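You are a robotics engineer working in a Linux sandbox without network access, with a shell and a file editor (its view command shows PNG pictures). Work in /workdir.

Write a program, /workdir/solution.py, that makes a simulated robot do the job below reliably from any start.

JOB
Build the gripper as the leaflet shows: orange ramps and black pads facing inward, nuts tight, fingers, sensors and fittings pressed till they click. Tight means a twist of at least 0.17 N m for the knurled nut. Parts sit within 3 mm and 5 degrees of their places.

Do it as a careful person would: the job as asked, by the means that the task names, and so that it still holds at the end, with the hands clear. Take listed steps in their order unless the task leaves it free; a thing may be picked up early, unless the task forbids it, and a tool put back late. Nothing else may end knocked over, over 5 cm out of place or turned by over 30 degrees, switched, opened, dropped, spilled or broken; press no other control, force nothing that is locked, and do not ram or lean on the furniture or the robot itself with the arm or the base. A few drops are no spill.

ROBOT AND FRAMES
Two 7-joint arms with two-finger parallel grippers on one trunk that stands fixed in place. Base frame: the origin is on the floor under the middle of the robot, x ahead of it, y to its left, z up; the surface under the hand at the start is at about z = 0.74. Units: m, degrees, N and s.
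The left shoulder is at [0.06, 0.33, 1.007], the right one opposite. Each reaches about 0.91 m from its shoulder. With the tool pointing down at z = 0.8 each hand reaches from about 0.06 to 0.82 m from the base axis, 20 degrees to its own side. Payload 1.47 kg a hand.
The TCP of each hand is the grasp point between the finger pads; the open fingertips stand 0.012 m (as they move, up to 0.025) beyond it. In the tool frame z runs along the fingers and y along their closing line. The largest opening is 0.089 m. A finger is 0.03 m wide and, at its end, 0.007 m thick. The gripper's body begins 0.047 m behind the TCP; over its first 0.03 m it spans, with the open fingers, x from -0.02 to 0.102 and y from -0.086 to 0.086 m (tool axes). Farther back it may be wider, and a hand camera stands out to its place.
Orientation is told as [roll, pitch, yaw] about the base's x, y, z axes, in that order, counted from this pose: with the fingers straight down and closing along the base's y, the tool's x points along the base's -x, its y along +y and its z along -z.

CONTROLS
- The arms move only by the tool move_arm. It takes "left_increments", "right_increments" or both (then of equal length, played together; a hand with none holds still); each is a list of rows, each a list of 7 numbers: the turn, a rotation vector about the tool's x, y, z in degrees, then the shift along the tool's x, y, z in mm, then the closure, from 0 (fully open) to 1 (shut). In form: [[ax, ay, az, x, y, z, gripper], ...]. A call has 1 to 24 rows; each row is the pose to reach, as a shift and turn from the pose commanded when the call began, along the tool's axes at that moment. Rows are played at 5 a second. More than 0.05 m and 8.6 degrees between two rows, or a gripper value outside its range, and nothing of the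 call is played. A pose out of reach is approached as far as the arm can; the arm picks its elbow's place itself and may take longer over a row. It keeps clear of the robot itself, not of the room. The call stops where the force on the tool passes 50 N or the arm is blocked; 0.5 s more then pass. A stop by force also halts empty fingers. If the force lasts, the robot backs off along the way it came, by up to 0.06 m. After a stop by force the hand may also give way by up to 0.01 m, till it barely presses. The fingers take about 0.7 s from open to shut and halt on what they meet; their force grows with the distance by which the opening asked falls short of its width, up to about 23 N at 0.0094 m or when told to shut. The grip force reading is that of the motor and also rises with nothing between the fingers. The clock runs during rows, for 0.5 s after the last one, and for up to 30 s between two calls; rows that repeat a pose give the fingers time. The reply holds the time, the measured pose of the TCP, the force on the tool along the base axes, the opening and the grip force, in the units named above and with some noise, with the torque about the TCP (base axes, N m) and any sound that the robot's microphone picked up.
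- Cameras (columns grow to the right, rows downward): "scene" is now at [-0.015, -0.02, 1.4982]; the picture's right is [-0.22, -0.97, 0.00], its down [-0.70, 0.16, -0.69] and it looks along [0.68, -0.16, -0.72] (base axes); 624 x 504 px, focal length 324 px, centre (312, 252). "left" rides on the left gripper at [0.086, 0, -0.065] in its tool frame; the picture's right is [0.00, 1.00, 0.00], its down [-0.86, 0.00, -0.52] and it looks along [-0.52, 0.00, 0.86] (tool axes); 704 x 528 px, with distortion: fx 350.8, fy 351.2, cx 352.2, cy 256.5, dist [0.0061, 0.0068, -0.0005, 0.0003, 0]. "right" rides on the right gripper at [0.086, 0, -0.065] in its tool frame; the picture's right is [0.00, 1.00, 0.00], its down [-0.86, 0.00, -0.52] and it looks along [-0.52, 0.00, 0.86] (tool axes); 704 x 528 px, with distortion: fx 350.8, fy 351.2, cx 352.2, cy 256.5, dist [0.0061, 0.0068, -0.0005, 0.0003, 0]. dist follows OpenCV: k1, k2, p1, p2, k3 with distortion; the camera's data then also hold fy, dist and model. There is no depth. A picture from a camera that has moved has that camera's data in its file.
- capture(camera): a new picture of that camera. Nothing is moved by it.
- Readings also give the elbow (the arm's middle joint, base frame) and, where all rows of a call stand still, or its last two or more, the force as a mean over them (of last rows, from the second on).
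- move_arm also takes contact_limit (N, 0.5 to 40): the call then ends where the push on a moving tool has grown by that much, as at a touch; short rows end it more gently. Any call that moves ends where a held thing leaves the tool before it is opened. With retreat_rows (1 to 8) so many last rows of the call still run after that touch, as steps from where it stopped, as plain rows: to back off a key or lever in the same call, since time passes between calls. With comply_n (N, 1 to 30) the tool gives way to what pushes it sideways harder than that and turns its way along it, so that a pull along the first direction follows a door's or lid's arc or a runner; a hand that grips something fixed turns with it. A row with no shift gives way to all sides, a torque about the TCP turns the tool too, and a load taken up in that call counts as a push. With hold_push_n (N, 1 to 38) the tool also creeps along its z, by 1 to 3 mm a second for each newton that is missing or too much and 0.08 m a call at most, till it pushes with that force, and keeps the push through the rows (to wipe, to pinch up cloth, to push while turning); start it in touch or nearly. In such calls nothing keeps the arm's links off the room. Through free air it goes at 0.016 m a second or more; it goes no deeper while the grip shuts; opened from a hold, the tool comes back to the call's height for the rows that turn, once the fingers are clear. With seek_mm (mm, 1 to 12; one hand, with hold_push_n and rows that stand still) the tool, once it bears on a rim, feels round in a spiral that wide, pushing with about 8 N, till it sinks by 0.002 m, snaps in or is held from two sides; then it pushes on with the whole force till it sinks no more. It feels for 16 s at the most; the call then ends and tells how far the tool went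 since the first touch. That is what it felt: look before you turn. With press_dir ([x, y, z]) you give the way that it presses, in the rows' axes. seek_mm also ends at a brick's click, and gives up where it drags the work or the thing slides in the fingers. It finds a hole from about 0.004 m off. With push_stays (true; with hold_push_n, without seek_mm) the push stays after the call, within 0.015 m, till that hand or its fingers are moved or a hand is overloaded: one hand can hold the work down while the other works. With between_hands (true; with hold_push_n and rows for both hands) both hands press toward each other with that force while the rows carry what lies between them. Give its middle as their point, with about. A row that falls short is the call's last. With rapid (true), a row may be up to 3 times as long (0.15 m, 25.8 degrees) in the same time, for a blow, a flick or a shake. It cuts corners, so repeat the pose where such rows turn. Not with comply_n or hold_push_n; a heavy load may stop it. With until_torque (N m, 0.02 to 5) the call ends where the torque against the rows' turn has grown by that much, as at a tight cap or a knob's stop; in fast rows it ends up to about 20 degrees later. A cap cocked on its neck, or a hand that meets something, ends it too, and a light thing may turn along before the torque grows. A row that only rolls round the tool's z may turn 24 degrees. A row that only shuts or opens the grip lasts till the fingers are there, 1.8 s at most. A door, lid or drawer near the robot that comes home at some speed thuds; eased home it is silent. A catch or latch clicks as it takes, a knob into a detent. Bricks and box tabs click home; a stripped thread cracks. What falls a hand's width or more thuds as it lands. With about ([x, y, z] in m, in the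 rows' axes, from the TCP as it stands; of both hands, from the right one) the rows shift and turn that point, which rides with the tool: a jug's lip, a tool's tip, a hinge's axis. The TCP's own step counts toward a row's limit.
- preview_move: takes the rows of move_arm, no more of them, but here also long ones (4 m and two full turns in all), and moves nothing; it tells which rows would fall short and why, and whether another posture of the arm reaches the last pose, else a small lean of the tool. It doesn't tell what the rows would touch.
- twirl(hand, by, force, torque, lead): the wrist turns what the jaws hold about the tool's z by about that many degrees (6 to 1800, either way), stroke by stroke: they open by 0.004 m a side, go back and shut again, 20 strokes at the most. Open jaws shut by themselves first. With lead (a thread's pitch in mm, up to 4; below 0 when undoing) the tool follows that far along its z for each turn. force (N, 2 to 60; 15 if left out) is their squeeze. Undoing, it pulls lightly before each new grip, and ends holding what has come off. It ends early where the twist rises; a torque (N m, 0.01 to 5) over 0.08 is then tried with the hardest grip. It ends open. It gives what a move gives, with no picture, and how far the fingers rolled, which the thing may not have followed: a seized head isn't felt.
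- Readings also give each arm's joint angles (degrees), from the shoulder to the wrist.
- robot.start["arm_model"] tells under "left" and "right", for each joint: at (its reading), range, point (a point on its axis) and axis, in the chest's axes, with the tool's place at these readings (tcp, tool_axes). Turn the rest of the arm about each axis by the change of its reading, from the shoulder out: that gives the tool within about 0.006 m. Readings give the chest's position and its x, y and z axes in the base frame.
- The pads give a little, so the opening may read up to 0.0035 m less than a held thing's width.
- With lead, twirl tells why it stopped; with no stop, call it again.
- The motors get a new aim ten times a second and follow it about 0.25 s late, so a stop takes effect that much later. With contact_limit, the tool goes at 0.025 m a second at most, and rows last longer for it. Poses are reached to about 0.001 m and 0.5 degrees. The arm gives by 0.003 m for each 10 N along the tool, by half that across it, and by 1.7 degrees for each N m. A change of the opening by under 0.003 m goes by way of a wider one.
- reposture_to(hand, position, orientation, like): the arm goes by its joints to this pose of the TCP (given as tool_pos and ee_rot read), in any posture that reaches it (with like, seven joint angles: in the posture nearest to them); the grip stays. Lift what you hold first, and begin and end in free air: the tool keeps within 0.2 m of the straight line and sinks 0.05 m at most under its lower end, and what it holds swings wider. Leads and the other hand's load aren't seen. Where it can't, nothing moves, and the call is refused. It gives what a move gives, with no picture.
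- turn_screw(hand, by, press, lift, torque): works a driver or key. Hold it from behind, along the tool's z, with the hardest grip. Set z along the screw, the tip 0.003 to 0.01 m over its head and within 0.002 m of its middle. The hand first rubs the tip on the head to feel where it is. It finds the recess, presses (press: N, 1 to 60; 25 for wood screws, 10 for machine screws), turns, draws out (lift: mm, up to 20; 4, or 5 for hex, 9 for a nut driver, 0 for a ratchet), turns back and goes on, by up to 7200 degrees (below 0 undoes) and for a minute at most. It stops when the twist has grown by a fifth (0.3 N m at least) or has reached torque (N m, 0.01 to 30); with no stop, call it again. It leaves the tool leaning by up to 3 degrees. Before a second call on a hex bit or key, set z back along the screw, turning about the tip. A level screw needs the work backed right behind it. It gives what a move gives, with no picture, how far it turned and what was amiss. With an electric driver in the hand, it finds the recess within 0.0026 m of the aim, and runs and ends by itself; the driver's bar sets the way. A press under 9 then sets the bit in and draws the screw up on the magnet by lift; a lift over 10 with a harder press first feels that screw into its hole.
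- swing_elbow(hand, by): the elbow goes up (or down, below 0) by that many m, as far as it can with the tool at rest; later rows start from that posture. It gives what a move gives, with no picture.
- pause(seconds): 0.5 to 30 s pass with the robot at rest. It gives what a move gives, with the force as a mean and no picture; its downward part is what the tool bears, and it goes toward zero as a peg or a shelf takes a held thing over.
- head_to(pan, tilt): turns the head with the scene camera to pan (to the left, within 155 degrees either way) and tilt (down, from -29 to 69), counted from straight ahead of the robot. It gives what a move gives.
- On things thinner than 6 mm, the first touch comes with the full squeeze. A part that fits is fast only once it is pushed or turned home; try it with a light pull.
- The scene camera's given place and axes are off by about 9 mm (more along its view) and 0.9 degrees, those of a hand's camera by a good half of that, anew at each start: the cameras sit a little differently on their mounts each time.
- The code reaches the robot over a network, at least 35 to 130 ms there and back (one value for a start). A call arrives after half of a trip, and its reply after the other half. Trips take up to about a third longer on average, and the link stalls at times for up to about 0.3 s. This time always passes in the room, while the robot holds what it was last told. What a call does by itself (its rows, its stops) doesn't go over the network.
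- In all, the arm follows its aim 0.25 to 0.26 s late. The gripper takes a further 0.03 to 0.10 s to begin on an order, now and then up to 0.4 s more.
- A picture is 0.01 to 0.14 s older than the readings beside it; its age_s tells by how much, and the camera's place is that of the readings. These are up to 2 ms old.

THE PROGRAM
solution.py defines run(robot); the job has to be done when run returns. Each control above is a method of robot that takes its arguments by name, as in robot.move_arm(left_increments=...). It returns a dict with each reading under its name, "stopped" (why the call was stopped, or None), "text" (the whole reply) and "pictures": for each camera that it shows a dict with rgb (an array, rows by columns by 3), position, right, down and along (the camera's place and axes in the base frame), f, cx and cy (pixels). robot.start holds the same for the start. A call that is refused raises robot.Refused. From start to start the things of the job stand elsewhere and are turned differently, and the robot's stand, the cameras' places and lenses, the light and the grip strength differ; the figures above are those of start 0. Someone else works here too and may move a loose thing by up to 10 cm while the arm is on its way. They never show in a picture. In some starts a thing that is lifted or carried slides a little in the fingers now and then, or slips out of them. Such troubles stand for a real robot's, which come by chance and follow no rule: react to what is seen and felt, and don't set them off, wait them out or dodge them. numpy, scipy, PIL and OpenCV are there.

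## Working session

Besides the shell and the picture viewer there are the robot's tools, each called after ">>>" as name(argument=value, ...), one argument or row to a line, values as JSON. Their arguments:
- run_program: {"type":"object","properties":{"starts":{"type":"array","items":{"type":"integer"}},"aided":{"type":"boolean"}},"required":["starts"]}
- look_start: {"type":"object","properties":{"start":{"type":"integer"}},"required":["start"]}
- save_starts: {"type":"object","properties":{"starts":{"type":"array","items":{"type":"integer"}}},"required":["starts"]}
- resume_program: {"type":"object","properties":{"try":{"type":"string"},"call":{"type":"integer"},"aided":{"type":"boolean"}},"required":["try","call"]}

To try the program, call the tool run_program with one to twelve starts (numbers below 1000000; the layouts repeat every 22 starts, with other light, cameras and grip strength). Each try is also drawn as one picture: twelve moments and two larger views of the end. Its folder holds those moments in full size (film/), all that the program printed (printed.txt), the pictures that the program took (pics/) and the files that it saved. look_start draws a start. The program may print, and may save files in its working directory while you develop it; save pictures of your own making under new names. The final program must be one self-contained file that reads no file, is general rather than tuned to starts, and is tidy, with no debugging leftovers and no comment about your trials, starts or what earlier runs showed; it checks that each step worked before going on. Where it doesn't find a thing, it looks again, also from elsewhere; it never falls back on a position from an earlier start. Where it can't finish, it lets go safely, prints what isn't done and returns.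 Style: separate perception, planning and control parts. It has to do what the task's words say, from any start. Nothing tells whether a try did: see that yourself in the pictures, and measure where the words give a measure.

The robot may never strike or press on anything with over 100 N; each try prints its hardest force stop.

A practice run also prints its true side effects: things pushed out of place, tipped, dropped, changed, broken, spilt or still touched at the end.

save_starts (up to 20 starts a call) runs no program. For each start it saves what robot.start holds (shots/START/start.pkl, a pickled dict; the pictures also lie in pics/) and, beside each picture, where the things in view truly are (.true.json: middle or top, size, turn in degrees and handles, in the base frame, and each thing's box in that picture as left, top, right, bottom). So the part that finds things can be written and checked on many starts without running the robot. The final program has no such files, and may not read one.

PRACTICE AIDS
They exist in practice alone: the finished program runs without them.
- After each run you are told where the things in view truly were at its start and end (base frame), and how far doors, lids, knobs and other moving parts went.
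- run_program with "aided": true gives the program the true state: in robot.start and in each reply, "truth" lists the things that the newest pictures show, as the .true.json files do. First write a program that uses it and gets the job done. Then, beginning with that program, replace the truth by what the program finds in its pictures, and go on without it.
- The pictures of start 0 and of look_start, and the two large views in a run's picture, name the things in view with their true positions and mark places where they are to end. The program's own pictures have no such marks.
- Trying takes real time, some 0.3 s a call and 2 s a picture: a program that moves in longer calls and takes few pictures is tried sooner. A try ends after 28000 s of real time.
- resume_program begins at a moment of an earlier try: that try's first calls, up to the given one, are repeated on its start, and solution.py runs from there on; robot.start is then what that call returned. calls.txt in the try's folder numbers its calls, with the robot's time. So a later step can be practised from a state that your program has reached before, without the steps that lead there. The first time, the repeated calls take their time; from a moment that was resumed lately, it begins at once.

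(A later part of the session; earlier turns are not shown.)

>>> run_program(
  starts=[7,12],
  aided=true,
)

```text
start 7: the program ran to its end; ended at 928 s after 325 calls; force stops 0; side effects: none; picture: runs/020_start7/film.png
truly, at the start (base frame, m): brass piston middle [0.476, 0.085, 0.752], turned 53.0 degrees; guide bar middle [0.478, -0.128, 0.757], turned -99.0 degrees; sliding jaw middle [0.683, 0.008, 0.758], turned 23.0 degrees; spacer bush middle [0.678, -0.05, 0.748], turned -141.0 degrees; sliding jaw middle [0.526, -0.357, 0.758], turned 57.0 degrees; spacer bush middle [0.55, -0.224, 0.748], turned -173.0 degrees; gripper finger middle [0.75, -0.122, 0.766], turned -70.0 degrees; knurled nut middle [0.462, 0.024, 0.748], turned -131.0 degrees; jaw sensor middle [0.547, -0.112, 0.754], turned -86.0 degrees; blue air fitting middle [0.508, 0.038, 0.753], turned 49.0 degrees; gripper finger middle [0.742, -0.332, 0.766], turned -166.0 degrees; knurled nut middle [0.701, -0.141, 0.748], turned 100.0 degrees; jaw sensor middle [0.689, -0.302, 0.754], turned 63.0 degrees; red air fitting middle [0.501, -0.255, 0.753], turned 40.0 degrees; yellow fuse plug middle [0.55, -0.51, 0.753], turned -90.0 degrees; blue relay middle [0.62, -0.51, 0.76], turned -90.0 degrees
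truly, at the end (base frame, m): brass piston middle [0.63, -0.14, 0.804], turned 21.0 degrees; guide bar middle [0.63, -0.14, 0.811], turned -90.0 degrees; spacer bush middle [0.63, -0.065, 0.8], turned -112.0 degrees; gripper finger middle [0.63, -0.17, 0.841], turned -90.0 degrees; knurled nut middle [0.63, -0.216, 0.822], turned 175.0 degrees; jaw sensor middle [0.59, -0.196, 0.798], turned -90.0 degrees; blue air fitting middle [0.59, -0.121, 0.797], turned -11.0 degrees; gripper finger middle [0.63, -0.109, 0.841], turned 90.0 degrees; knurled nut middle [0.63, -0.064, 0.822], turned 121.0 degrees; jaw sensor middle [0.59, -0.084, 0.798], turned 90.0 degrees; red air fitting middle [0.59, -0.159, 0.797], turned 10.0 degrees; brown fuse plug middle [0.485, -0.57, 0.753], turned -90.0 degrees; red fuse plug middle [0.55, -0.57, 0.753], turned -90.0 degrees; yellow fuse plug middle [0.55, -0.51, 0.753], turned -90.0 degrees; orange relay middle [0.62, -0.57, 0.76], turned -90.0 degrees; blue relay middle [0.62, -0.51, 0.76], turned -90.0 degrees
The gripper is built.
real 884 cpu 31

start 12: the program ran to its end; ended at 328 s after 176 calls; force stops 0; side effects: none; picture: runs/020_start12/film.png
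truly, at the start (base frame, m): brass piston middle [0.633, -0.063, 0.752], turned 0.0 degrees; guide bar middle [0.478, 0.044, 0.757], turned -88.0 degrees; sliding jaw middle [0.522, -0.105, 0.758], turned -24.0 degrees; spacer bush middle [0.708, 0.272, 0.748], turned -139.0 degrees; sliding jaw middle [0.485, 0.185, 0.758], turned 55.0 degrees; spacer bush middle [0.67, 0.181, 0.748], turned 109.0 degrees; gripper finger middle [0.621, 0.199, 0.766], turned 10.0 degrees; knurled nut middle [0.431, 0.201, 0.748], turned -172.0 degrees; jaw sensor middle [0.555, 0.086, 0.754], turned -111.0 degrees; blue air fitting middle [0.772, 0.119, 0.753], turned 107.0 degrees; gripper finger middle [0.724, 0.181, 0.766], turned -90.0 degrees; knurled nut middle [0.715, 0.068, 0.748], turned 128.0 degrees; jaw sensor middle [0.734, -0.046, 0.754], turned 90.0 degrees; red air fitting middle [0.576, -0.065, 0.753], turned 119.0 degrees
truly, at the end (base frame, m): brass piston middle [0.63, 0.06, 0.804], turned 30.0 degrees; guide bar middle [0.478, 0.044, 0.757], turned -88.0 degrees; sliding jaw middle [0.522, -0.105, 0.758], turned -24.0 degrees; spacer bush middle [0.708, 0.272, 0.748], turned -139.0 degrees; sliding jaw middle [0.63, 0.088, 0.81], turned 90.0 degrees; spacer bush middle [0.67, 0.181, 0.748], turned 109.0 degrees; gripper finger middle [0.621, 0.199, 0.766], turned 10.0 degrees; knurled nut middle [0.431, 0.201, 0.748], turned -172.0 degrees; jaw sensor middle [0.555, 0.086, 0.754], turned -111.0 degrees; blue air fitting middle [0.772, 0.119, 0.753], turned 107.0 degrees; gripper finger middle [0.724, 0.181, 0.766], turned -90.0 degrees; knurled nut middle [0.715, 0.068, 0.748], turned 128.0 degrees; jaw sensor middle [0.734, -0.046, 0.754], turned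 90.0 degrees; red air fitting middle [0.576, -0.065, 0.753], turned 119.0 degrees; retaining bar middle [0.485, -0.56, 0.761], turned -90.0 degrees; brown fuse plug middle [0.485, -0.37, 0.753], turned -90.0 degrees
right jaw: the fingers met something on their way to the part
right jaw: the fingers met something on their way to the part
Not done: right jaw, left bush, right bush, guide bar, left nut, right nut, blue fitting, red fitting, left sensor, right sensor, left finger, right finger
real 364 cpu 34
```

```bash
cd /workdir && ls runs | tail -5 && wc -l src/*.py && cat runs/020_start12/trace.txt | cut -c1-220 | tail -150
```

```text
019_start17
019_start3
019_start7
020_start12
020_start7
   17 src/a_head.py
  217 src/b_geometry.py
  177 src/c_models.py
  178 src/d_vision.py
   89 src/e_body.py
  379 src/f_parts.py
  125 src/g_space.py
  227 src/h_plan.py
  186 src/i_control.py
  312 src/j_job.py
 1907 total
   5.0      l reposture_to {} F[-0.1  0.3 -0.3] w88.8 g0.0  
   9.2      r reposture_to {} F[-0.2  0.6  0.2] w88.6 g0.0  
  14.2      r move_arm {} F[ 0.5 -0.3  0.9] w88.6 g0.1  {"right joints allow a turn about the tool's z of": [300.0, -80.0]}
  17.6      r move_arm {} F[ 0.7 -0.2  0.4] w88.6 g0.1  {"right joints allow a turn about the tool's z of": [320.0, -60.0]}
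  19.7      r move_arm {} F[-0.1  0.1  0.8] w88.6 g0.1  {"right joints allow a turn about the tool's z of": [300.0, -70.0]}
  22.6      r move_arm {} F[0.3 0.1 0. ] w88.6 g0.0  {"right joints allow a turn about the tool's z of": [270.0, -110.0]}
  25.1      r move_arm {} F[-0.1 -0.4  0.9] w88.6 g0.1  {"right joints allow a turn about the tool's z of": [250.0, -140.0]}
  28.8      r move_arm {} F[-0.5  0.5 -0.3] w88.6 g0.0  {"right joints allow a turn about the tool's z of": [160.0, -200.0]}
  30.9      r move_arm {} F[-0.1  0.6  0.9] w88.6 g0.1  {"right joints allow a turn about the tool's z of": [140.0, -230.0]}
  34.2      r move_arm {} F[ 0.4 -0.2  0.7] w88.6 g0.0  {"right joints allow a turn about the tool's z of": [70.0, -290.0]}
  36.7      r move_arm {} F[-0.6 -0.1  0.9] w88.6 g0.0  {"right joints allow a turn about the tool's z of": [70.0, -310.0]}
  38.3      r move_arm {} F[-0.6 -0.2  0.3] w88.6 g0.0  {"right joints allow a turn about the tool's z of": [70.0, -310.0]}
  42.5      r move_arm {} F[-0.7 -0.1  0.2] w88.6 g0.2  {"right joints allow a turn about the tool's z of": [210.0, -130.0]}
  45.5      r reposture_to {} F[-0.4  1.1  0.7] w88.6 g0.0  
  50.5      l move_arm {} F[-0.6  0.3  0.2] w88.8 g0.0  {"left joints allow a turn about the tool's z of": [60.0, -330.0]}
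  51.7      l move_arm {} F[-0.4  0.1  0. ] w88.8 g0.1  {"left joints allow a turn about the tool's z of": [50.0, -330.0]}
  53.8      l move_arm {} F[-0.3 -0.7  0. ] w88.8 g0.2  {"left joints allow a turn about the tool's z of": [70.0, -300.0]}
  56.7      l move_arm {} F[-0.2 -1.4 -0.3] w88.8 g0.0  {"left joints allow a turn about the tool's z of": [100.0, -280.0]}
  59.2      l move_arm {} F[ 0.1 -0.1 -0.2] w88.8 g0.1  {"left joints allow a turn about the tool's z of": [140.0, -260.0]}
  62.9      l move_arm {} F[ 0.5 -1.  -0.3] w88.8 g0.0  {"left joints allow a turn about the tool's z of": [200.0, -170.0]}
  64.8      l move_arm {} F[0.  0.1 0.6] w88.8 g0.1  {"left joints allow a turn about the tool's z of": [220.0, -150.0]}
  68.5      l move_arm {} F[-0.1 -0.3  0.3] w88.8 g0.2  {"left joints allow a turn about the tool's z of": [310.0, -60.0]}
  70.8      l move_arm {} F[ 0.2 -0.3 -0.4] w88.8 g0.1  {"left joints allow a turn about the tool's z of": [310.0, -80.0]}
  70.8 MAP 16 views (to #18) body [630.05  60.04 739.68] 0.02: 14/14 []
  70.8 MOVE piston: left piston at [   3.03 -122.98   11.4 ] up1.00 w22/32 lean0 u0 way[0. 0. 1.] st619/558 roll-18/3 -> seat
  86.2      l move_arm {} F[1.1 0.  0.4] w31.6 g0.1  {"left joints allow a turn about the tool's z of": [150.0, -210.0]}
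  87.1      l move_arm {} F[ 0.1  0.3 -0.1] w31.6 g0.0  {"left joints allow a turn about the tool's z of": [150.0, -210.0]}
  87.1    locate #19  d[-0.35  0.3 ] a0.0 like 0.81 edge 0.71 j[ 15  62  43  54 -38  76 -26]
  91.7      l move_arm {'contact_limit': 4} F[-0.1  0.1  0.3] w31.6 g0.0  {"left joints allow a turn about the tool's z of": [150.0, -220.0]}
  91.7    locate #20  d[-0.07 -0.57] a0.0 like 0.86 edge 0.77 j[ 14  66  40  57 -40  68 -25]
  93.6      l move_arm {} F[-0.6 -0.4  0.5] w22.3 g28.3  {"left joints allow a turn about the tool's z of": [150.0, -220.0]}
  93.6    grip 22.3 g28.3 F[-0.6 -0.4  0.5]
  98.0      l move_arm {'contact_limit': 10} rel.goal [   3.54 -122.03   13.8 ] F[ 0.4 -0.6 -1.2] w22.3 g27.9  {"left joints allow a turn about the tool's z of": [150.0, -210.0]}
 100.7      l move_arm {} rel.goal [-3.06  0.47 19.7 ] F[-0.3 -0.2 -0.6] w22.3 g28.0  {"left joints allow a turn about the tool's z of": [180.0, -200.0]}
 100.7    held #21 piston shift[-2.12  0.11  1.77] across 0.25 along 2.75 pitch 0.3 support 0.75 j[ -5  46  43  83 -33  64  -1]
 102.1      l move_arm {} rel.goal [-1.16  0.27  8.9 ] F[-0.1  0.9 -0.5] w22.3 g27.7  {"left joints allow a turn about the tool's z of": [180.0, -210.0]}
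 103.7      l move_arm {'contact_limit': 6} rel.goal [-0.06 -0.03 -0.1 ] F[-0.2  0.6  0.1] w22.3 g28.6 stopped in row 5 (left hand): TOUCH {"left joints allow a turn about the tool's z of": [180.0, -210.0]}
 105.3      l move_arm {} rel.goal [-0.06  0.07 -0.  ] F[-0.9 -0.2  0.1] w31.5 g0.0  {"left joints allow a turn about the tool's z of": [180.0, -210.0]}
 106.9      l move_arm {} F[-0.3  0.4 -0.2] w31.5 g0.0  {"left joints allow a turn about the tool's z of": [180.0, -200.0]}
 106.9    seated #22 piston True edge [0.72, 0.51, 0.5, 0.46] colour 0.83
 106.9 MOVE left jaw: left jaw at [-145.26  125.47   18.5 ] up1.00 w12/22 lean0 u0 way[0. 0. 1.] st374/547 roll-83/-44 -> seat
 110.3      l move_arm {} F[ 0.7  0.  -1. ] w21.5 g0.1  {"left joints allow a turn about the tool's z of": [110.0, -270.0]}
 110.3    locate #23  d[-0.03  0.11] a0.3 like 0.92 edge 0.75 j[-56  26  77 129 -34  50 -82]
 115.1      l move_arm {'contact_limit': 4} F[-0.2 -0.5  0.5] w21.5 g0.0  {"left joints allow a turn about the tool's z of": [110.0, -280.0]}
 115.1    locate #24  d[-0.06  0.05] a0.1 like 0.89 edge 0.79 j[-44  32  62 130 -44  42 -75]
 116.9      l move_arm {} F[ 0.8 -1.2  1.4] w11.9 g27.4  {"left joints allow a turn about the tool's z of": [110.0, -280.0]}
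 116.9    grip 11.9 g27.4 F[ 0.8 -1.2  1.4]
 121.3      l move_arm {'contact_limit': 10} rel.goal [-142.94   95.7    13.5 ] F[-0.1  0.7 -1.4] w11.9 g27.8  {"left joints allow a turn about the tool's z of": [110.0, -270.0]}
 123.9      l move_arm {} rel.goal [ 1.86  0.3  19.5 ] F[ 0.2 -0.2 -0.2] w11.9 g28.0  {"left joints allow a turn about the tool's z of": [140.0, -240.0]}
 123.9    held #25 jaw shift[ 0.66  0.1  -0.6 ] across 0.12 along -0.89 pitch 1.3 support 0.70 j[-12  46  47  85 -36  65 -47]
 125.7      l move_arm {} rel.goal [ 0.86 -0.3  10.2 ] F[-0.1  0.2 -1.5] w11.9 g27.8  {"left joints allow a turn about the tool's z of": [140.0, -240.0]}
 127.2      l move_arm {'contact_limit': 6} rel.goal [ 0.06 -0.5   2.5 ] F[ 0.   0.  -0.6] w11.9 g27.7 stopped in row 5 (left hand): TOUCH {"left joints allow a turn about the tool's z of": [140.0, -270.0]}
 128.6      l move_arm {'contact_limit': 12} rel.goal [ 0.36 -0.5  -0.1 ] F[-3.6  1.6  5.9] w11.9 g28.1  {"left joints allow a turn about the tool's z of": [140.0, -270.0]}
 130.6      l move_arm {} rel.goal [ 0.26 -0.5  -0.1 ] F[0.7 0.1 0.5] w22.6 g0.1  {"left joints allow a turn about the tool's z of": [140.0, -270.0]}
 132.2      l move_arm {} F[0.6 0.8 0.2] w22.6 g0.0  {"left joints allow a turn about the tool's z of": [140.0, -240.0]}
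 132.2    seated #26 left jaw True edge [0.67, 0.59, 0.52, 0.5] colour 0.28
 132.2 MOVE right jaw: left jaw at [-107.77 -164.67   18.5 ] up1.00 w12/22 lean0 u0 way[0. 0. 1.] st562/574 roll41/-39 -> seat
 135.8      l move_arm {} F[ 0.   0.1 -0.3] w22.6 g0.1  {"left joints allow a turn about the tool's z of": [220.0, -160.0]}
 135.8    locate #27  d[-0.14  0.16] a0.0 like 0.83 edge 0.87 j[ 17  46  37  80 -29  64  34]
 140.4      l move_arm {'contact_limit': 4} F[-0.5  0.3 -1.3] w22.6 g0.1  {"left joints allow a turn about the tool's z of": [220.0, -180.0]}
 140.4   avoid left [-105.37 -165.69   42.38]
 144.8      l move_arm {'contact_limit': 10} F[-0.1  0.4  0.2] w22.6 g0.0  {"left joints allow a turn about the tool's z of": [220.0, -160.0]}
 144.8 >>> right jaw: the fingers met something on their way to the part
 146.4      l move_arm {} F[ 0.  -0.3 -0.6] w22.6 g0.1  {"left joints allow a turn about the tool's z of": [220.0, -150.0]}
 151.1      l move_arm {} F[0.2 0.7 0. ] w22.6 g0.1  {"left joints allow a turn about the tool's z of": [130.0, -210.0]}
 153.9      l reposture_to {} F[-0.5 -0.2 -0.3] w22.6 g0.0  
 158.9      l move_arm {} F[-0.9 -0.2 -0.3] w89.0 g0.0  {"left joints allow a turn about the tool's z of": [60.0, -330.0]}
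 160.1      l move_arm {} F[0.1 0.  0.2] w89.0 g0.0  {"left joints allow a turn about the tool's z of": [50.0, -330.0]}
 162.2      l move_arm {} F[-0.7  0.3 -0.1] w89.0 g0.1  {"left joints allow a turn about the tool's z of": [70.0, -300.0]}
 165.1      l move_arm {} F[-0.2 -0.2 -0.4] w89.0 g0.0  {"left joints allow a turn about the tool's z of": [100.0, -280.0]}
 167.6      l move_arm {} F[0.6 0.9 0. ] w89.0 g0.0  {"left joints allow a turn about the tool's z of": [140.0, -260.0]}
 171.3      l move_arm {} F[ 0.2 -0.3  0.1] w89.0 g0.0  {"left joints allow a turn about the tool's z of": [200.0, -170.0]}
 173.2      l move_arm {} F[ 0.2  0.  -0.3] w89.0 g0.0  {"left joints allow a turn about the tool's z of": [220.0, -150.0]}
 176.9      l move_arm {} F[0.3 1.2 0.1] w89.0 g0.0  {"left joints allow a turn about the tool's z of": [310.0, -60.0]}
 179.2      l move_arm {} F[1.  1.3 0.8] w89.0 g0.1  {"left joints allow a turn about the tool's z of": [310.0, -80.0]}
 180.7      l move_arm {} F[ 0.8 -0.9  0.3] w89.0 g0.0  {"left joints allow a turn about the tool's z of": [300.0, -80.0]}
 184.9      l move_arm {} F[ 0.1 -0.2  1. ] w89.0 g0.0  {"left joints allow a turn about the tool's z of": [130.0, -210.0]}
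 187.4      l reposture_to {} F[ 0.3 -0.9  0.7] w89.0 g0.0  
 192.6      r move_arm {} F[-0.3  0.5 -0.3] w88.6 g0.0  {"right joints allow a turn about the tool's z of": [320.0, -70.0]}
 193.8      r move_arm {} F[-0.3  0.5  0.1] w88.6 g0.1  {"right joints allow a turn about the tool's z of": [320.0, -60.0]}
 195.9      r move_arm {} F[-0.3 -0.2  0.2] w88.6 g0.1  {"right joints allow a turn about the tool's z of": [290.0, -70.0]}
 198.8      r move_arm {} F[1.1 0.9 0.1] w88.6 g0.1  {"right joints allow a turn about the tool's z of": [270.0, -110.0]}
 201.3      r move_arm {} F[ 0.6 -0.1  0.4] w88.6 g0.1  {"right joints allow a turn about the tool's z of": [250.0, -140.0]}
 205.0      r move_arm {} F[ 0.4 -0.1 -0.1] w88.6 g0.0  {"right joints allow a turn about the tool's z of": [160.0, -200.0]}
 207.0      r move_arm {} F[-0.8  0.8 -0.1] w88.6 g0.1  {"right joints allow a turn about the tool's z of": [140.0, -220.0]}
 210.3      r move_arm {} F[ 0.8 -0.2  0.3] w88.6 g0.1  {"right joints allow a turn about the tool's z of": [70.0, -290.0]}
 212.8      r move_arm {} F[-1.   0.3  0.2] w88.6 g0.0  {"right joints allow a turn about the tool's z of": [70.0, -310.0]}
 212.8 MAP 16 views (to #43) body [630.05  60.04 739.68] 0.02: 12/12 []
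 212.8 MOVE right jaw: left jaw at [-107.92 -164.7    18.5 ] up1.00 w20/30 lean0 u0 way[0. 0. 1.] st561/573 roll42/-39 -> seat
 221.8      r move_arm {} F[ 0.3 -0.6  0.2] w88.6 g0.2  {"right joints allow a turn about the tool's z of": [70.0, -310.0]}
 226.1      r move_arm {} F[-0.5  0.3  0.4] w88.6 g0.1  {"right joints allow a turn about the tool's z of": [210.0, -130.0]}
 229.0      r reposture_to {} F[-0.5  0.1 -0.4] w88.6 g0.1  
 233.7      l move_arm {} F[-0.4  0.5 -0.8] w29.7 g0.1  {"left joints allow a turn about the tool's z of": [190.0, -180.0]}
 233.7    locate #44  d[ 0.22 -0.26] a0.1 like 0.76 edge 0.79 j[-112  -46  145   81   28   62    3]
 238.3      l move_arm {'contact_limit': 4} F[0.3 0.5 0.2] w29.7 g0.1  {"left joints allow a turn about the tool's z of": [190.0, -180.0]}
 238.3   avoid left [-105.15 -166.12   31.45]
 242.7      l move_arm {'contact_limit': 10} F[-0.3  1.1 -0.1] w29.7 g0.2  {"left joints allow a turn about the tool's z of": [190.0, -180.0]}
 242.7 >>> right jaw: the fingers met something on their way to the part
 244.2      l move_arm {} F[-0.2  0.  -0.7] w29.7 g0.0  {"left joints allow a turn about the tool's z of": [190.0, -180.0]}
 249.0      l move_arm {} F[ 0.4  0.5 -0.2] w29.7 g0.1  {"left joints allow a turn about the tool's z of": [180.0, -210.0]}
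 249.9      l reposture_to {} F[ 0.2  0.  -1. ] w29.7 g0.2  
 254.9      l move_arm {} F[ 0.  -0.5  0.5] w88.3 g0.0  {"left joints allow a turn about the tool's z of": [60.0, -330.0]}
 256.1      l move_arm {} F[-1.1 -0.2  0.2] w88.3 g0.0  {"left joints allow a turn about the tool's z of": [50.0, -330.0]}
 258.2      l move_arm {} F[ 0.3  0.6 -0.4] w88.3 g0.0  {"left joints allow a turn about the tool's z of": [70.0, -300.0]}
 261.1      l move_arm {} F[-0.7  1.4 -0.5] w88.3 g0.1  {"left joints allow a turn about the tool's z of": [100.0, -280.0]}
 263.6      l move_arm {} F[ 0.2  1.  -0.2] w88.3 g0.0  {"left joints allow a turn about the tool's z of": [140.0, -260.0]}
 267.3      l move_arm {} F[-0.2 -0.3  0.1] w88.3 g0.1  {"left joints allow a turn about the tool's z of": [200.0, -170.0]}
 269.2      l move_arm {} F[ 1.1  0.  -0.6] w88.3 g0.1  {"left joints allow a turn about the tool's z of": [220.0, -150.0]}
 272.9      l move_arm {} F[0.5 0.  0.6] w88.3 g0.0  {"left joints allow a turn about the tool's z of": [310.0, -60.0]}
 275.2      l move_arm {} F[ 0.3  0.  -0.1] w88.3 g0.0  {"left joints allow a turn about the tool's z of": [300.0, -80.0]}
 276.7      l move_arm {} F[ 0.  -0.5  0.9] w88.3 g0.0  {"left joints allow a turn about the tool's z of": [300.0, -80.0]}
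 280.9      l move_arm {} F[-0.3 -0.4 -0.1] w88.3 g0.0  {"left joints allow a turn about the tool's z of": [130.0, -210.0]}
 283.6      l reposture_to {} F[0.1 0.1 0. ] w88.3 g0.0  
 288.5      r move_arm {} F[0.3 0.5 0.6] w88.6 g0.0  {"right joints allow a turn about the tool's z of": [320.0, -70.0]}
 289.7      r move_arm {} F[-0.8  0.6  0. ] w88.6 g0.0  {"right joints allow a turn about the tool's z of": [320.0, -60.0]}
 291.8      r move_arm {} F[ 0.2 -0.3 -0.2] w88.6 g0.0  {"right joints allow a turn about the tool's z of": [290.0, -70.0]}
 294.7      r move_arm {} F[0.2 0.5 0.8] w88.6 g0.0  {"right joints allow a turn about the tool's z of": [270.0, -110.0]}
 297.2      r move_arm {} F[-0.6  0.5  0. ] w88.6 g0.0  {"right joints allow a turn about the tool's z of": [250.0, -140.0]}
 300.9      r move_arm {} F[ 0.4  1.1 -0.3] w88.6 g0.1  {"right joints allow a turn about the tool's z of": [160.0, -200.0]}
 303.0      r move_arm {} F[-0.8 -0.5  0.3] w88.6 g0.1  {"right joints allow a turn about the tool's z of": [140.0, -230.0]}
 306.3      r move_arm {} F[-0.3  0.2 -0.1] w88.6 g0.1  {"right joints allow a turn about the tool's z of": [70.0, -290.0]}
 308.8      r move_arm {} F[-0.7  0.7 -0.2] w88.6 g0.1  {"right joints allow a turn about the tool's z of": [70.0, -310.0]}
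 308.8 MAP 16 views (to #60) body [630.05  60.04 739.68] 0.02: 12/12 []
 308.8 MOVE right jaw: right jaw at [-107.92 -164.95   18.5 ] up1.00 w12/22 lean0 u0 way[0. 0. 1.] st440/602 roll-106/-35 -> seat
 308.8   avoid right [-105.38 -166.12  107.38]
 308.8 MOVE right jaw: right jaw at [-107.92 -164.95   18.5 ] up1.00 w12/22 lean0 u0 way[0. 0. 1.] st440/602 roll-106/-35 -> seat
 308.8   avoid right [-105.38 -166.12  107.38]
 308.8 MOVE right jaw: right jaw at [-107.92 -164.95   18.5 ] up1.00 w12/22 lean0 u0 way[0. 0. 1.] st440/602 roll-106/-35 -> seat
 308.8   avoid right [-105.38 -166.12  107.38]
 308.8 MOVE right jaw: right jaw at [-107.92 -164.95   18.5 ] up1.00 w12/22 lean0 u0 way[0. 0. 1.] st440/602 roll-106/-35 -> seat
 308.8   avoid right [-105.38 -166.12  107.38]
 308.8 MOVE right jaw: right jaw at [-107.92 -164.95   18.5 ] up1.00 w12/22 lean0 u0 way[0. 0. 1.] st440/602 roll-106/-35 -> seat
 308.8   avoid right [-105.38 -166.12  107.38]
 308.8 MOVE right jaw: right jaw at [-107.92 -164.95   18.5 ] up1.00 w12/22 lean0 u0 way[0. 0. 1.] st440/602 roll-106/-35 -> seat
 308.8   avoid right [-105.38 -166.12  107.38]
 308.8 MOVE right jaw: right jaw at [-107.92 -164.95   18.5 ] up1.00 w12/22 lean0 u0 way[0. 0. 1.] st440/602 roll-106/-35 -> seat
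 308.8   avoid right [-105.38 -166.12  107.38]
 308.8 MOVE right jaw: right jaw at [-107.92 -164.95   18.5 ] up1.00 w12/22 lean0 u0 way[0. 0. 1.] st440/602 roll-106/-35 -> seat
 308.8   avoid right [-105.38 -166.12  107.38]
 320.5      r move_arm {} F[-0.1 -0.4  0.5] w88.6 g0.2  {"right joints allow a turn about the tool's z of": [70.0, -310.0]}
 324.7      r move_arm {} F[-0.6 -0.1  0.9] w88.6 g0.1  {"right joints allow a turn about the tool's z of": [210.0, -130.0]}
 327.5      r reposture_to {} F[ 0.6 -0.8 -0.5] w88.6 g0.2  
 327.5 >>> Not done: right jaw, left bush, right bush, guide bar, left nut, right nut, blue fitting, red fitting, left sensor, right sensor, left finger, right finger
```

```bash
cd /workdir && cat src/i_control.py src/j_job.py
```

```text
# ======================================================================================================================
# Control
# ======================================================================================================================

ROWS_PER_CALL = 22
HOME_JOINTS = [-125, 22, 103, 118, -23, 69, -22]


class Trouble(Exception):
    """A step didn't work out; the job may try it again."""


def nearest_on(poses, pose):
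    """The pose on a path that lies nearest to another."""
    line = [blend(a, b, share) for a, b in zip(poses, poses[1:]) for share in np.linspace(0, 1, 16)]
    return min(line, key=lambda other: np.linalg.norm(other[:3, 3] - pose[:3, 3]))


class Rig:
    """The robot with its latest readings."""

    def __init__(self, robot):
        self.robot, self.readings, self.sounds = robot, robot.start, []
        self.arms = [Arm(self, side) for side in ("left", "right")]

    def call(self, name, **arguments):
        try:
            self.readings = getattr(self.robot, name)(**arguments)
        except self.robot.Refused as refusal:
            raise Trouble(f"{name} was refused: {refusal}") from None
        self.sounds += re.findall(r"snap|click|pop|crack|thud", str(self.readings.get("heard", "")))
        return self.readings

    @property
    def latched(self):
        """Whether the last latch that was heard took hold."""
        return [sound for sound in self.sounds if sound in ("snap", "click", "pop")][-1:] in (["snap"], ["click"])


class Arm:
    """One arm. Rows count from the commanded pose, which is followed here as `aim`."""

    def __init__(self, rig, side):
        self.rig, self.side = rig, side
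        start = rig.robot.start
        shoulder = np.asarray(start["chest position"]) + start["arm_model"][side]["point"][0] @ np.asarray(start["chest axes"])
        self.reach = Reach(side, 1000 * shoulder)
        self.aim, self.arrivals, self.closure = self.pose, 1, 0.0
        self.mount = Mount(inverse(self.pose) @ stated_pose(self.picture()))

    def reading(self, name):
        return np.asarray(self.rig.readings[f"{self.side}_{name}"], float)

    @property
    def pose(self):
        return frame(1000 * self.reading("tool_pos"), Rotation.from_euler("xyz", self.reading("ee_rot"), degrees=True).as_matrix() @ DOWN)

    @property
    def opening(self):
        return 1000 * float(self.reading("grip_width"))

    @property
    def roll(self):
        return float(self.reading("joint angles")[6])

    def rows(self, poses):
        steps = [inverse(self.aim) @ pose for pose in poses]
        return {f"{self.side}_increments": [np.r_[turn_vector(step[:3, :3]), step[:3, 3], self.closure].tolist() for step in steps]}

    def play(self, poses, **options):
        """Plays poses that lie a row apart. Returns whether a touch, as asked by contact_limit, ended them."""
        for first in range(0, len(poses), ROWS_PER_CALL):
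            batch, began = poses[first:first + ROWS_PER_CALL], self.aim
            reply = self.rig.call("move_arm", **self.rows(batch), **options)
            if "on the row's line" in (reply["stopped"] or ""):
                self.aim = nearest_on([began] + batch, self.pose)
                return True
            if reply["stopped"] or "out of reach" in reply["text"]:
                self.take_aim()
                raise Trouble(f"the {self.side} hand was held up: {reply['stopped'] or 'out of reach'}")
            self.aim = batch[-1]
        return False

    def take_aim(self):
        """Starts anew from the measured pose, after a call that left the commanded one unknown."""
        self.aim, self.arrivals = self.pose, 1

    def through(self, waypoints, step=40.0):
        poses, roll = [self.aim], self.roll
        for waypoint in waypoints:
            poses += self.reach.between(poses[-1], waypoint, step, roll)
            roll = None
        return poses[1:]

    def go(self, waypoints, step=40.0):
        """Moves through free air and comes to rest."""
        self.play(self.through(waypoints, step) + [waypoints[-1]] * 2)
        self.arrivals = min(self.arrivals + 1, 8)
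        self.aim = blend(self.aim, self.pose, 1 / self.arrivals)

    def feel(self, waypoints, limit):
        """Moves slowly till it is there or the push has grown by the limit, and then stops pushing. Returns the way left."""
        began, poses = self.aim, self.through(waypoints, 4.0)
        if self.play(poses + poses[-1:] * 2, contact_limit=limit) or np.linalg.norm(self.reading("ft_force")) > 2.5:
            self.aim = nearest_on([began] + poses, self.pose)
        return gap_between(self.pose, waypoints[-1])[0]

    def grip(self):
        self.closure = 1.0
        self.play([self.aim] * 4)
        return self.opening

    def let_go(self, opening):
        self.set_opening(opening)
        self.play([self.aim] * 4)

    @property
    def holds(self):
        return self.closure == 1.0 and self.opening > 3

    def seek(self, force, width):
        """Pushes down and feels round for an opening."""
        try:
            self.rig.call("move_arm", **self.rows([self.aim] * 4), hold_push_n=force, seek_mm=width,
                          press_dir=(-Z @ self.aim[:3, :3]).tolist())
        finally:
            self.take_aim()

    def twirl(self, degrees, torque, lead):
        """Turns what is between the fingers. Returns how far they rolled, and whether the twist rose to the torque."""
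        try:
            reply = self.rig.call("twirl", hand=self.side, by=degrees, force=15, torque=torque, lead=lead)
        finally:
            self.take_aim()
            self.set_opening(self.opening)
        return reply.get("fingers rolled", 0.0), "torque asked" in (reply["stopped"] or "")

    @property
    def home(self):
        return frame((450, -560 * self.reach.sign, 980), attitude(-170 * self.reach.sign))

    @property
    def parked(self):
        return gap_between(self.pose, self.home)[0] < 15

    @property
    def cramped(self):
        """Whether the shoulder has folded over or a joint nears the end of its range."""
        joints = self.reading("joint angles")
        return joints[1] < 3 or np.abs(joints[[0, 2, 4]]).max() > 150

    def shortfall(self, waypoints):
        """The first of these poses that the arm would fall short of; None if it reaches them all."""
        poses, ends = [self.aim], []
        for number, waypoint in enumerate(waypoints):
            steps = self.reach.between(poses[-1], waypoint, 1000, None if number else self.roll, 120)
            poses, ends = poses + steps, ends + [waypoint] * len(steps)
        try:
            row = re.search(r"fall short: rows? (\d+)", self.rig.robot.preview_move(**self.rows(poses[1:]))["text"])
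        except self.rig.robot.Refused:
            return None
        return ends[int(row.group(1)) - 1] if row else None

    def park(self):
        """Goes aside, from free air, and takes up a posture with room in every joint."""
        try:
            self.rig.call("reposture_to", hand=self.side, position=(self.home[:3, 3] / 1000).tolist(),
                          orientation=[0, 0, yaw_and_lean(self.home[:3, :3])[0]], like=HOME_JOINTS)
        finally:
            self.take_aim()

    def set_opening(self, opening):
        """Takes effect with the next rows."""
        self.closure = float(np.clip(1 - opening / FULL_OPENING, 0, 1))

    @property
    def asked_opening(self):
        return (1 - self.closure) * FULL_OPENING

    def picture(self):
        return self.rig.robot.capture(camera=self.side)["pictures"][self.side]

    def look(self):
        return View(self.picture(), self.mount, self.pose, self.opening)


# ======================================================================================================================
# The job
# ======================================================================================================================

TABLE_HEIGHT = 740.0
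FIRST_LOOKS = (("right", 500, -80, -15), ("left", 500, 120, 15), ("right", 480, -330, -15), ("right", 400, -80, -15))

# Pictures for the right hand, mirrored for the left: the point looked at (from the body), bearing, slant and distance.
SURVEY = (((-110, -130, 0), 0, 15, 290), ((-15, 0, 54), -10, 40, 190), ((-40, -230, 0), -60, 25, 290), ((-15, 0, 54), -90, 5, 180),
          ((70, -130, 0), -170, 20, 270), ((-15, 0, 54), -180, 35, 180), ((-15, 0, 54), -270, 5, 180), ((0, -130, 0), -270, 30, 280))
SEARCH = (((-170, -60, 0), 0, 5, 260), ((-120, -280, 0), -30, 10, 260), ((130, -300, 0), -20, 30, 280), ((140, -80, 0), 0, 25, 250),
          ((0, -80, 10), -260, 45, 200), ((40, -30, 10), -190, 40, 210))

MOVES_PER_SEAT = 10
PITCH, THREAD, TORQUE = 1.0, 6.2, 0.23  # the nuts' pitch and their way on the studs in mm, and the twist to reach in N m


class Job:
    """Fills the seats in the leaflet's order. After any trouble it clears the hands, looks again and plans anew."""

    def __init__(self, robot):
        self.rig = Rig(robot)
        self.arms = {arm.side: arm for arm in self.rig.arms}
        self.bench = self.planner = self.carried = None
        self.surveyed, self.done = False, []

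    def build(self):
        for arm in self.rig.arms:
            arm.park()
        for seat in itertools.chain(*leaflet_steps()):
            for _ in range(MOVES_PER_SEAT):
                if seat in self.done:
                    break
                try:
                    self.advance(seat)
                except Trouble as trouble:
                    print(f"{seat.name}: {trouble}")
                    self.surveyed = False
                    self.clear_hands()
            if seat not in self.done:
                return

    def advance(self, seat):
        """Makes one move toward filling the seat."""
        if not self.surveyed:
            self.survey(seat)
        move = self.planner.next_move(seat)
        if move is None:
            raise Trouble("there is no way to take such a part")
        arm = self.ready(move.reach.side)
        beyond = arm.shortfall([shifted(move.grasp, HOVER * move.way), move.grasp, shifted(move.release, move.rise * Z), move.release])
        if beyond is not None:
            self.planner.avoid(move.reach, beyond)
            return
        self.pick(arm, move)
        self.deliver(arm, move)

    # Getting about ----------------------------------------------------------------------------------------------------

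    def space(self):
        """For moves among the parts; or, as long as they aren't mapped, well above them and short of the leaflet."""
        if self.surveyed:
            return Space.on(self.bench, self.carried and self.carried.part)
        if not self.bench:
            return Space(TABLE_HEIGHT + 90)
        x, y, z = self.bench.body[:3, 3]
        return Space(z + 90, self.bench.assembly + [(leaflet_shape(x + 165, y - 600, y + 600, z), np.eye(4))])

    def travel(self, arm, goal):
        shapes = [(hand_shape(round(max(arm.opening, arm.asked_opening))), np.eye(4))]
        if self.carried:
            shapes.append((self.carried.part.kind.shape, inverse(self.carried.grip.tool)))
        waypoints = route(arm.reach, self.space(), shapes, arm.aim, goal, arm.roll)
        if waypoints is None:
            raise Trouble(f"the {arm.side} hand has no free way")
        arm.go(waypoints)

    def withdraw(self, arm):
        """Takes an empty hand up out of the work and parks it."""
        rise = TABLE_HEIGHT + 200 - arm.aim[2, 3]
        if rise > 0:
            first = shifted(arm.aim, min(rise, 40) * Z)
            inward = min(max(arm.reach.stretch(first) - 570, 0), 50) * unit((arm.reach.shoulder - first[:3, 3]) * (1, 1, 0))
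            with contextlib.suppress(Trouble):
                arm.go([first, shifted(arm.aim, rise * Z + inward)])
        with contextlib.suppress(Trouble):
            arm.go([shifted(arm.aim, max(arm.home[2, 3] - arm.aim[2, 3], 0) * Z - 30 * X), arm.home])
        arm.park()
        if not arm.parked:
            raise Trouble(f"the {arm.side} arm didn't get out of the way")

    def ready(self, side):
        """That arm, in a good posture and with the other one out of its way."""
        for arm in self.rig.arms:
            if arm.cramped if arm.side == side else not arm.parked:
                self.withdraw(arm)
        return self.arms[side]

    def clear_hands(self):
        """Sets down what is held and parks both arms."""
        for arm in self.rig.arms:
            if arm.holds and self.carried:
                with contextlib.suppress(Trouble):
                    self.put_aside(arm, self.carried)
            if not arm.parked:
                with contextlib.suppress(Trouble):
                    if arm.closure == 1.0:
                        arm.let_go(max(arm.opening + 8, 12))
                    self.carried = None
                    self.withdraw(arm)

    # Looking ----------------------------------------------------------------------------------------------------------

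    def find_body(self):
        for side, x, y, yaw in FIRST_LOOKS:
            arm = self.ready(side)
            self.travel(arm, frame((x, y, TABLE_HEIGHT + 260), attitude(yaw)))
            body, support = find_body(arm.look(), TABLE_HEIGHT)
            if support > 0.45:
                return body
        raise Trouble("the gripper's body isn't in sight")

    def photograph(self, plan):
        views = []
        for side in sorted(self.arms, key=lambda side: self.arms[side].parked):
            arm, mirror = self.ready(side), self.arms[side].reach.sign
            arm.set_opening(FULL_OPENING)
            for point, heading, slant, distance in plan:
                target = self.bench.body[:3, 3] + np.multiply(point, (1, mirror, 1))
                for pose in itertools.islice(viewpoints(arm.reach, self.space(), target, mirror * heading, slant, distance), 1):
                    try:
                        self.travel(arm, pose)
                        views.append(arm.look())
                    except Trouble:
                        self.withdraw(arm)
        return views

    def survey(self, seat):
        """Maps the bench; the first time, it also finds the body and where the cameras really sit."""
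        if not self.planner:
            self.bench = None
            self.bench = Bench(self.find_body())
        views = self.photograph(SURVEY)
        if not self.planner:
            self.bench.body, agreeing = calibrate(views, self.bench.body)
            if len(agreeing) < 2 or min(agreeing.values()) < 3:
                raise Trouble("the pictures of the body don't agree")
            self.planner = Planner(self.bench, [arm.reach for arm in self.rig.arms])
        self.bench.map(views)
        if len(self.bench.loose) < len(self.bench.unfitted()):
            self.bench.map(views + self.photograph(SEARCH))
        if not any(part.kind is seat.kind for part in self.bench.loose):
            raise Trouble("no such part is in sight")
        self.surveyed = True

    def relocate(self, arm, part):
        pose = locate(arm.look(), part, self.bench)
        if pose is None:
            raise Trouble("the part isn't where it was")
        part.pose = pose

    # Handling ---------------------------------------------------------------------------------------------------------

    def pick(self, arm, move):
        arm.set_opening(move.opening)
        self.travel(arm, shifted(move.grasp, HOVER * move.way))
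        self.relocate(arm, move.part)
        if arm.feel([shifted(move.grasp, (HOVER - 12) * move.way), move.grasp], 4) > 2.5:
            self.planner.avoid(move.reach, move.grasp)
            arm.feel([shifted(move.grasp, HOVER * move.way)], 10)
            raise Trouble("the fingers met something on their way to the part")
        try:
            self.relocate(arm, move.part)
            if abs(arm.grip() - move.grip.width) > 3.5:
                self.planner.avoid(move.reach, move.grasp)
                arm.let_go(move.opening)
                raise Trouble("the fingers didn't close on the part")
        except Trouble:
            arm.feel([shifted(move.grasp, HOVER * move.way)], 10)
            raise
        planned, middle = inverse(move.grip.tool), move.part.kind.shape.middle
        error = carry(inverse(arm.pose), move.part.middle) - carry(planned, middle)
        move.grip = replace(move.grip, tool=inverse(shifted(planned, error * (1, 0, 1))))
        self.carried = move
        if arm.feel([shifted(arm.aim, 3 * Z + 15 * move.way), shifted(arm.aim, HOVER * move.way)], 10) > 5:
            raise Trouble("the part doesn't come free")

    def check_load(self, arm, move):
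        """Looks at the part in the hand. Returns whether it has slid, and takes that into the grip."""
        if abs(arm.opening - move.grip.width) > 3.5:
            raise Trouble("the part has slipped from its hold")
        kind, held = move.part.kind, inverse(move.grip.tool)
        seen, support = pose_in_hand(arm.look(), kind, held)
        shift = carry(seen, kind.shape.middle) - carry(held, kind.shape.middle)
        sight = unit(carry(held, kind.shape.middle) - CAMERA)
        slid = np.linalg.norm(np.cross(shift, sight)) > 0.9 or abs(shift @ sight) > 3.5 or gap_between(seen, held)[1] > 3
        if slid and support > 0.5:
            move.grip = replace(move.grip, tool=inverse(seen))
        return slid

    def deliver(self, arm, move):
        self.travel(arm, shifted(move.release, move.rise * Z))
        if self.check_load(arm, move) and move.seat:
            self.put_aside(arm, move)
        elif move.seat:
            self.fit(arm, move)
        else:
            self.set_down(arm, move)

    def put_aside(self, arm, move):
        """Takes the part in the hand to a free place on the table."""
        clear = max(move.release[2, 3] + move.rise - arm.aim[2, 3], 0) if move.seat else 0
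        if clear and np.linalg.norm(arm.aim[:2, 3] - move.release[:2, 3]) < 15:
            arm.feel([shifted(arm.aim, clear * Z)], 15)
        move = self.carried = self.planner.to_table(move, move.seat) or self.planner.to_table(move, None) or replace(move, goal=move.part.pose, seat=None)
        surveyed, self.surveyed = self.surveyed, True
        try:
            self.travel(arm, shifted(move.release, move.rise * Z))
            self.check_load(arm, move)
            self.set_down(arm, move)
        finally:
            self.surveyed = surveyed

    def set_down(self, arm, move):
        arm.feel([shifted(move.release, 15 * Z), shifted(move.release, -6 * Z)], 3)
        if arm.pose[2, 3] - move.release[2, 3] > 6:
            raise Trouble("the place on the table isn't free")
        self.let_go(arm, move, HOVER)
        move.part.pose = settled(move.part.kind, move.goal, self.bench.ground.z)

    def let_go(self, arm, move, rise):
        arm.let_go(move.opening)
        self.carried = None
        arm.go([shifted(arm.aim, 10 * Z), shifted(arm.aim, rise * Z)], 15)

    def fit(self, arm, move):
        seat = move.seat
        self.rig.sounds.clear()
        self.insert(arm, move, THREAD if seat.fixing == "screw" else 0.0)
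        if seat.fixing == "click":
            self.latch(arm, move)
        elif seat.fixing == "screw":
            self.screw_down(arm, move)
        self.let_go(arm, move, 35)
        self.bench.loose.remove(move.part)
        self.check_seat(arm, seat)
        self.bench.filled.append(seat)
        self.done.append(seat)

    def insert(self, arm, move, level):
        """Lowers the part till it rests so far above its seat: gently, then more firmly, then feeling round for the way."""
        def left():
            return arm.pose[2, 3] - move.release[2, 3] - level

        arm.go([shifted(move.release, (move.seat.depth + 4) * Z)], 8)
        for limit in (6, 12):
            arm.feel([shifted(move.release, (level - 1 - limit / 3) * Z)], limit)
            if left() < 1.5:
                return
        for _ in range(2):
            arm.seek(10, 3)
            arm.feel([shifted(arm.aim, -(left() + 3) * Z)], 8)
            if left() < 1.5:
                return
        self.planner.avoid(move.reach, move.release)
        raise Trouble("the part doesn't go in")

    def latch(self, arm, move):
        """Presses the part till it clicks, or holds against a light pull."""
        for limit in (10, 15, 19):
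            if self.rig.latched:
                return
            arm.feel([shifted(arm.aim, -(1 + limit / 2.2) * Z)], limit)
        if not self.rig.latched:
            height = arm.pose[2, 3]
            arm.feel([shifted(arm.aim, 2.5 * Z)], 3)
            if arm.pose[2, 3] > height + 1.2 or "pop" in self.rig.sounds:
                raise Trouble("the part doesn't click home")

    def screw_down(self, arm, move):
        """Turns the nut till the twist has risen twice running."""
        turned, stops = 0.0, 0
        while stops < 2:
            rolled, risen = arm.twirl(90 if stops else 720, TORQUE, PITCH)
            turned, stops = turned + rolled, stops + 1 if risen else 0
            if turned > 360 * (THREAD / PITCH + 4):
                raise Trouble("the nut doesn't tighten")
            if stops < 2:
                arm.go([shifted(move.release, max(THREAD - turned / 360 * PITCH, 0) * Z)])
        if turned < 360 * (THREAD / PITCH - 1.5):
            raise Trouble("the nut binds before it is down")

    def check_seat(self, arm, seat):
        view = arm.look()
        if not shows_seated([view], seat, self.bench):
            raise Trouble("the part isn't seen in its seat")

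    def finish(self):
        self.clear_hands()
        undone = [seat.name for seat in itertools.chain(*leaflet_steps()) if seat.name not in [done.name for done in self.done]]
        print("Not done: " + ", ".join(undone) if undone else "The gripper is built.")


def run(robot):
    job = Job(robot)
    try:
        job.build()
    except Trouble as trouble:
        print(trouble)
    job.finish()
```

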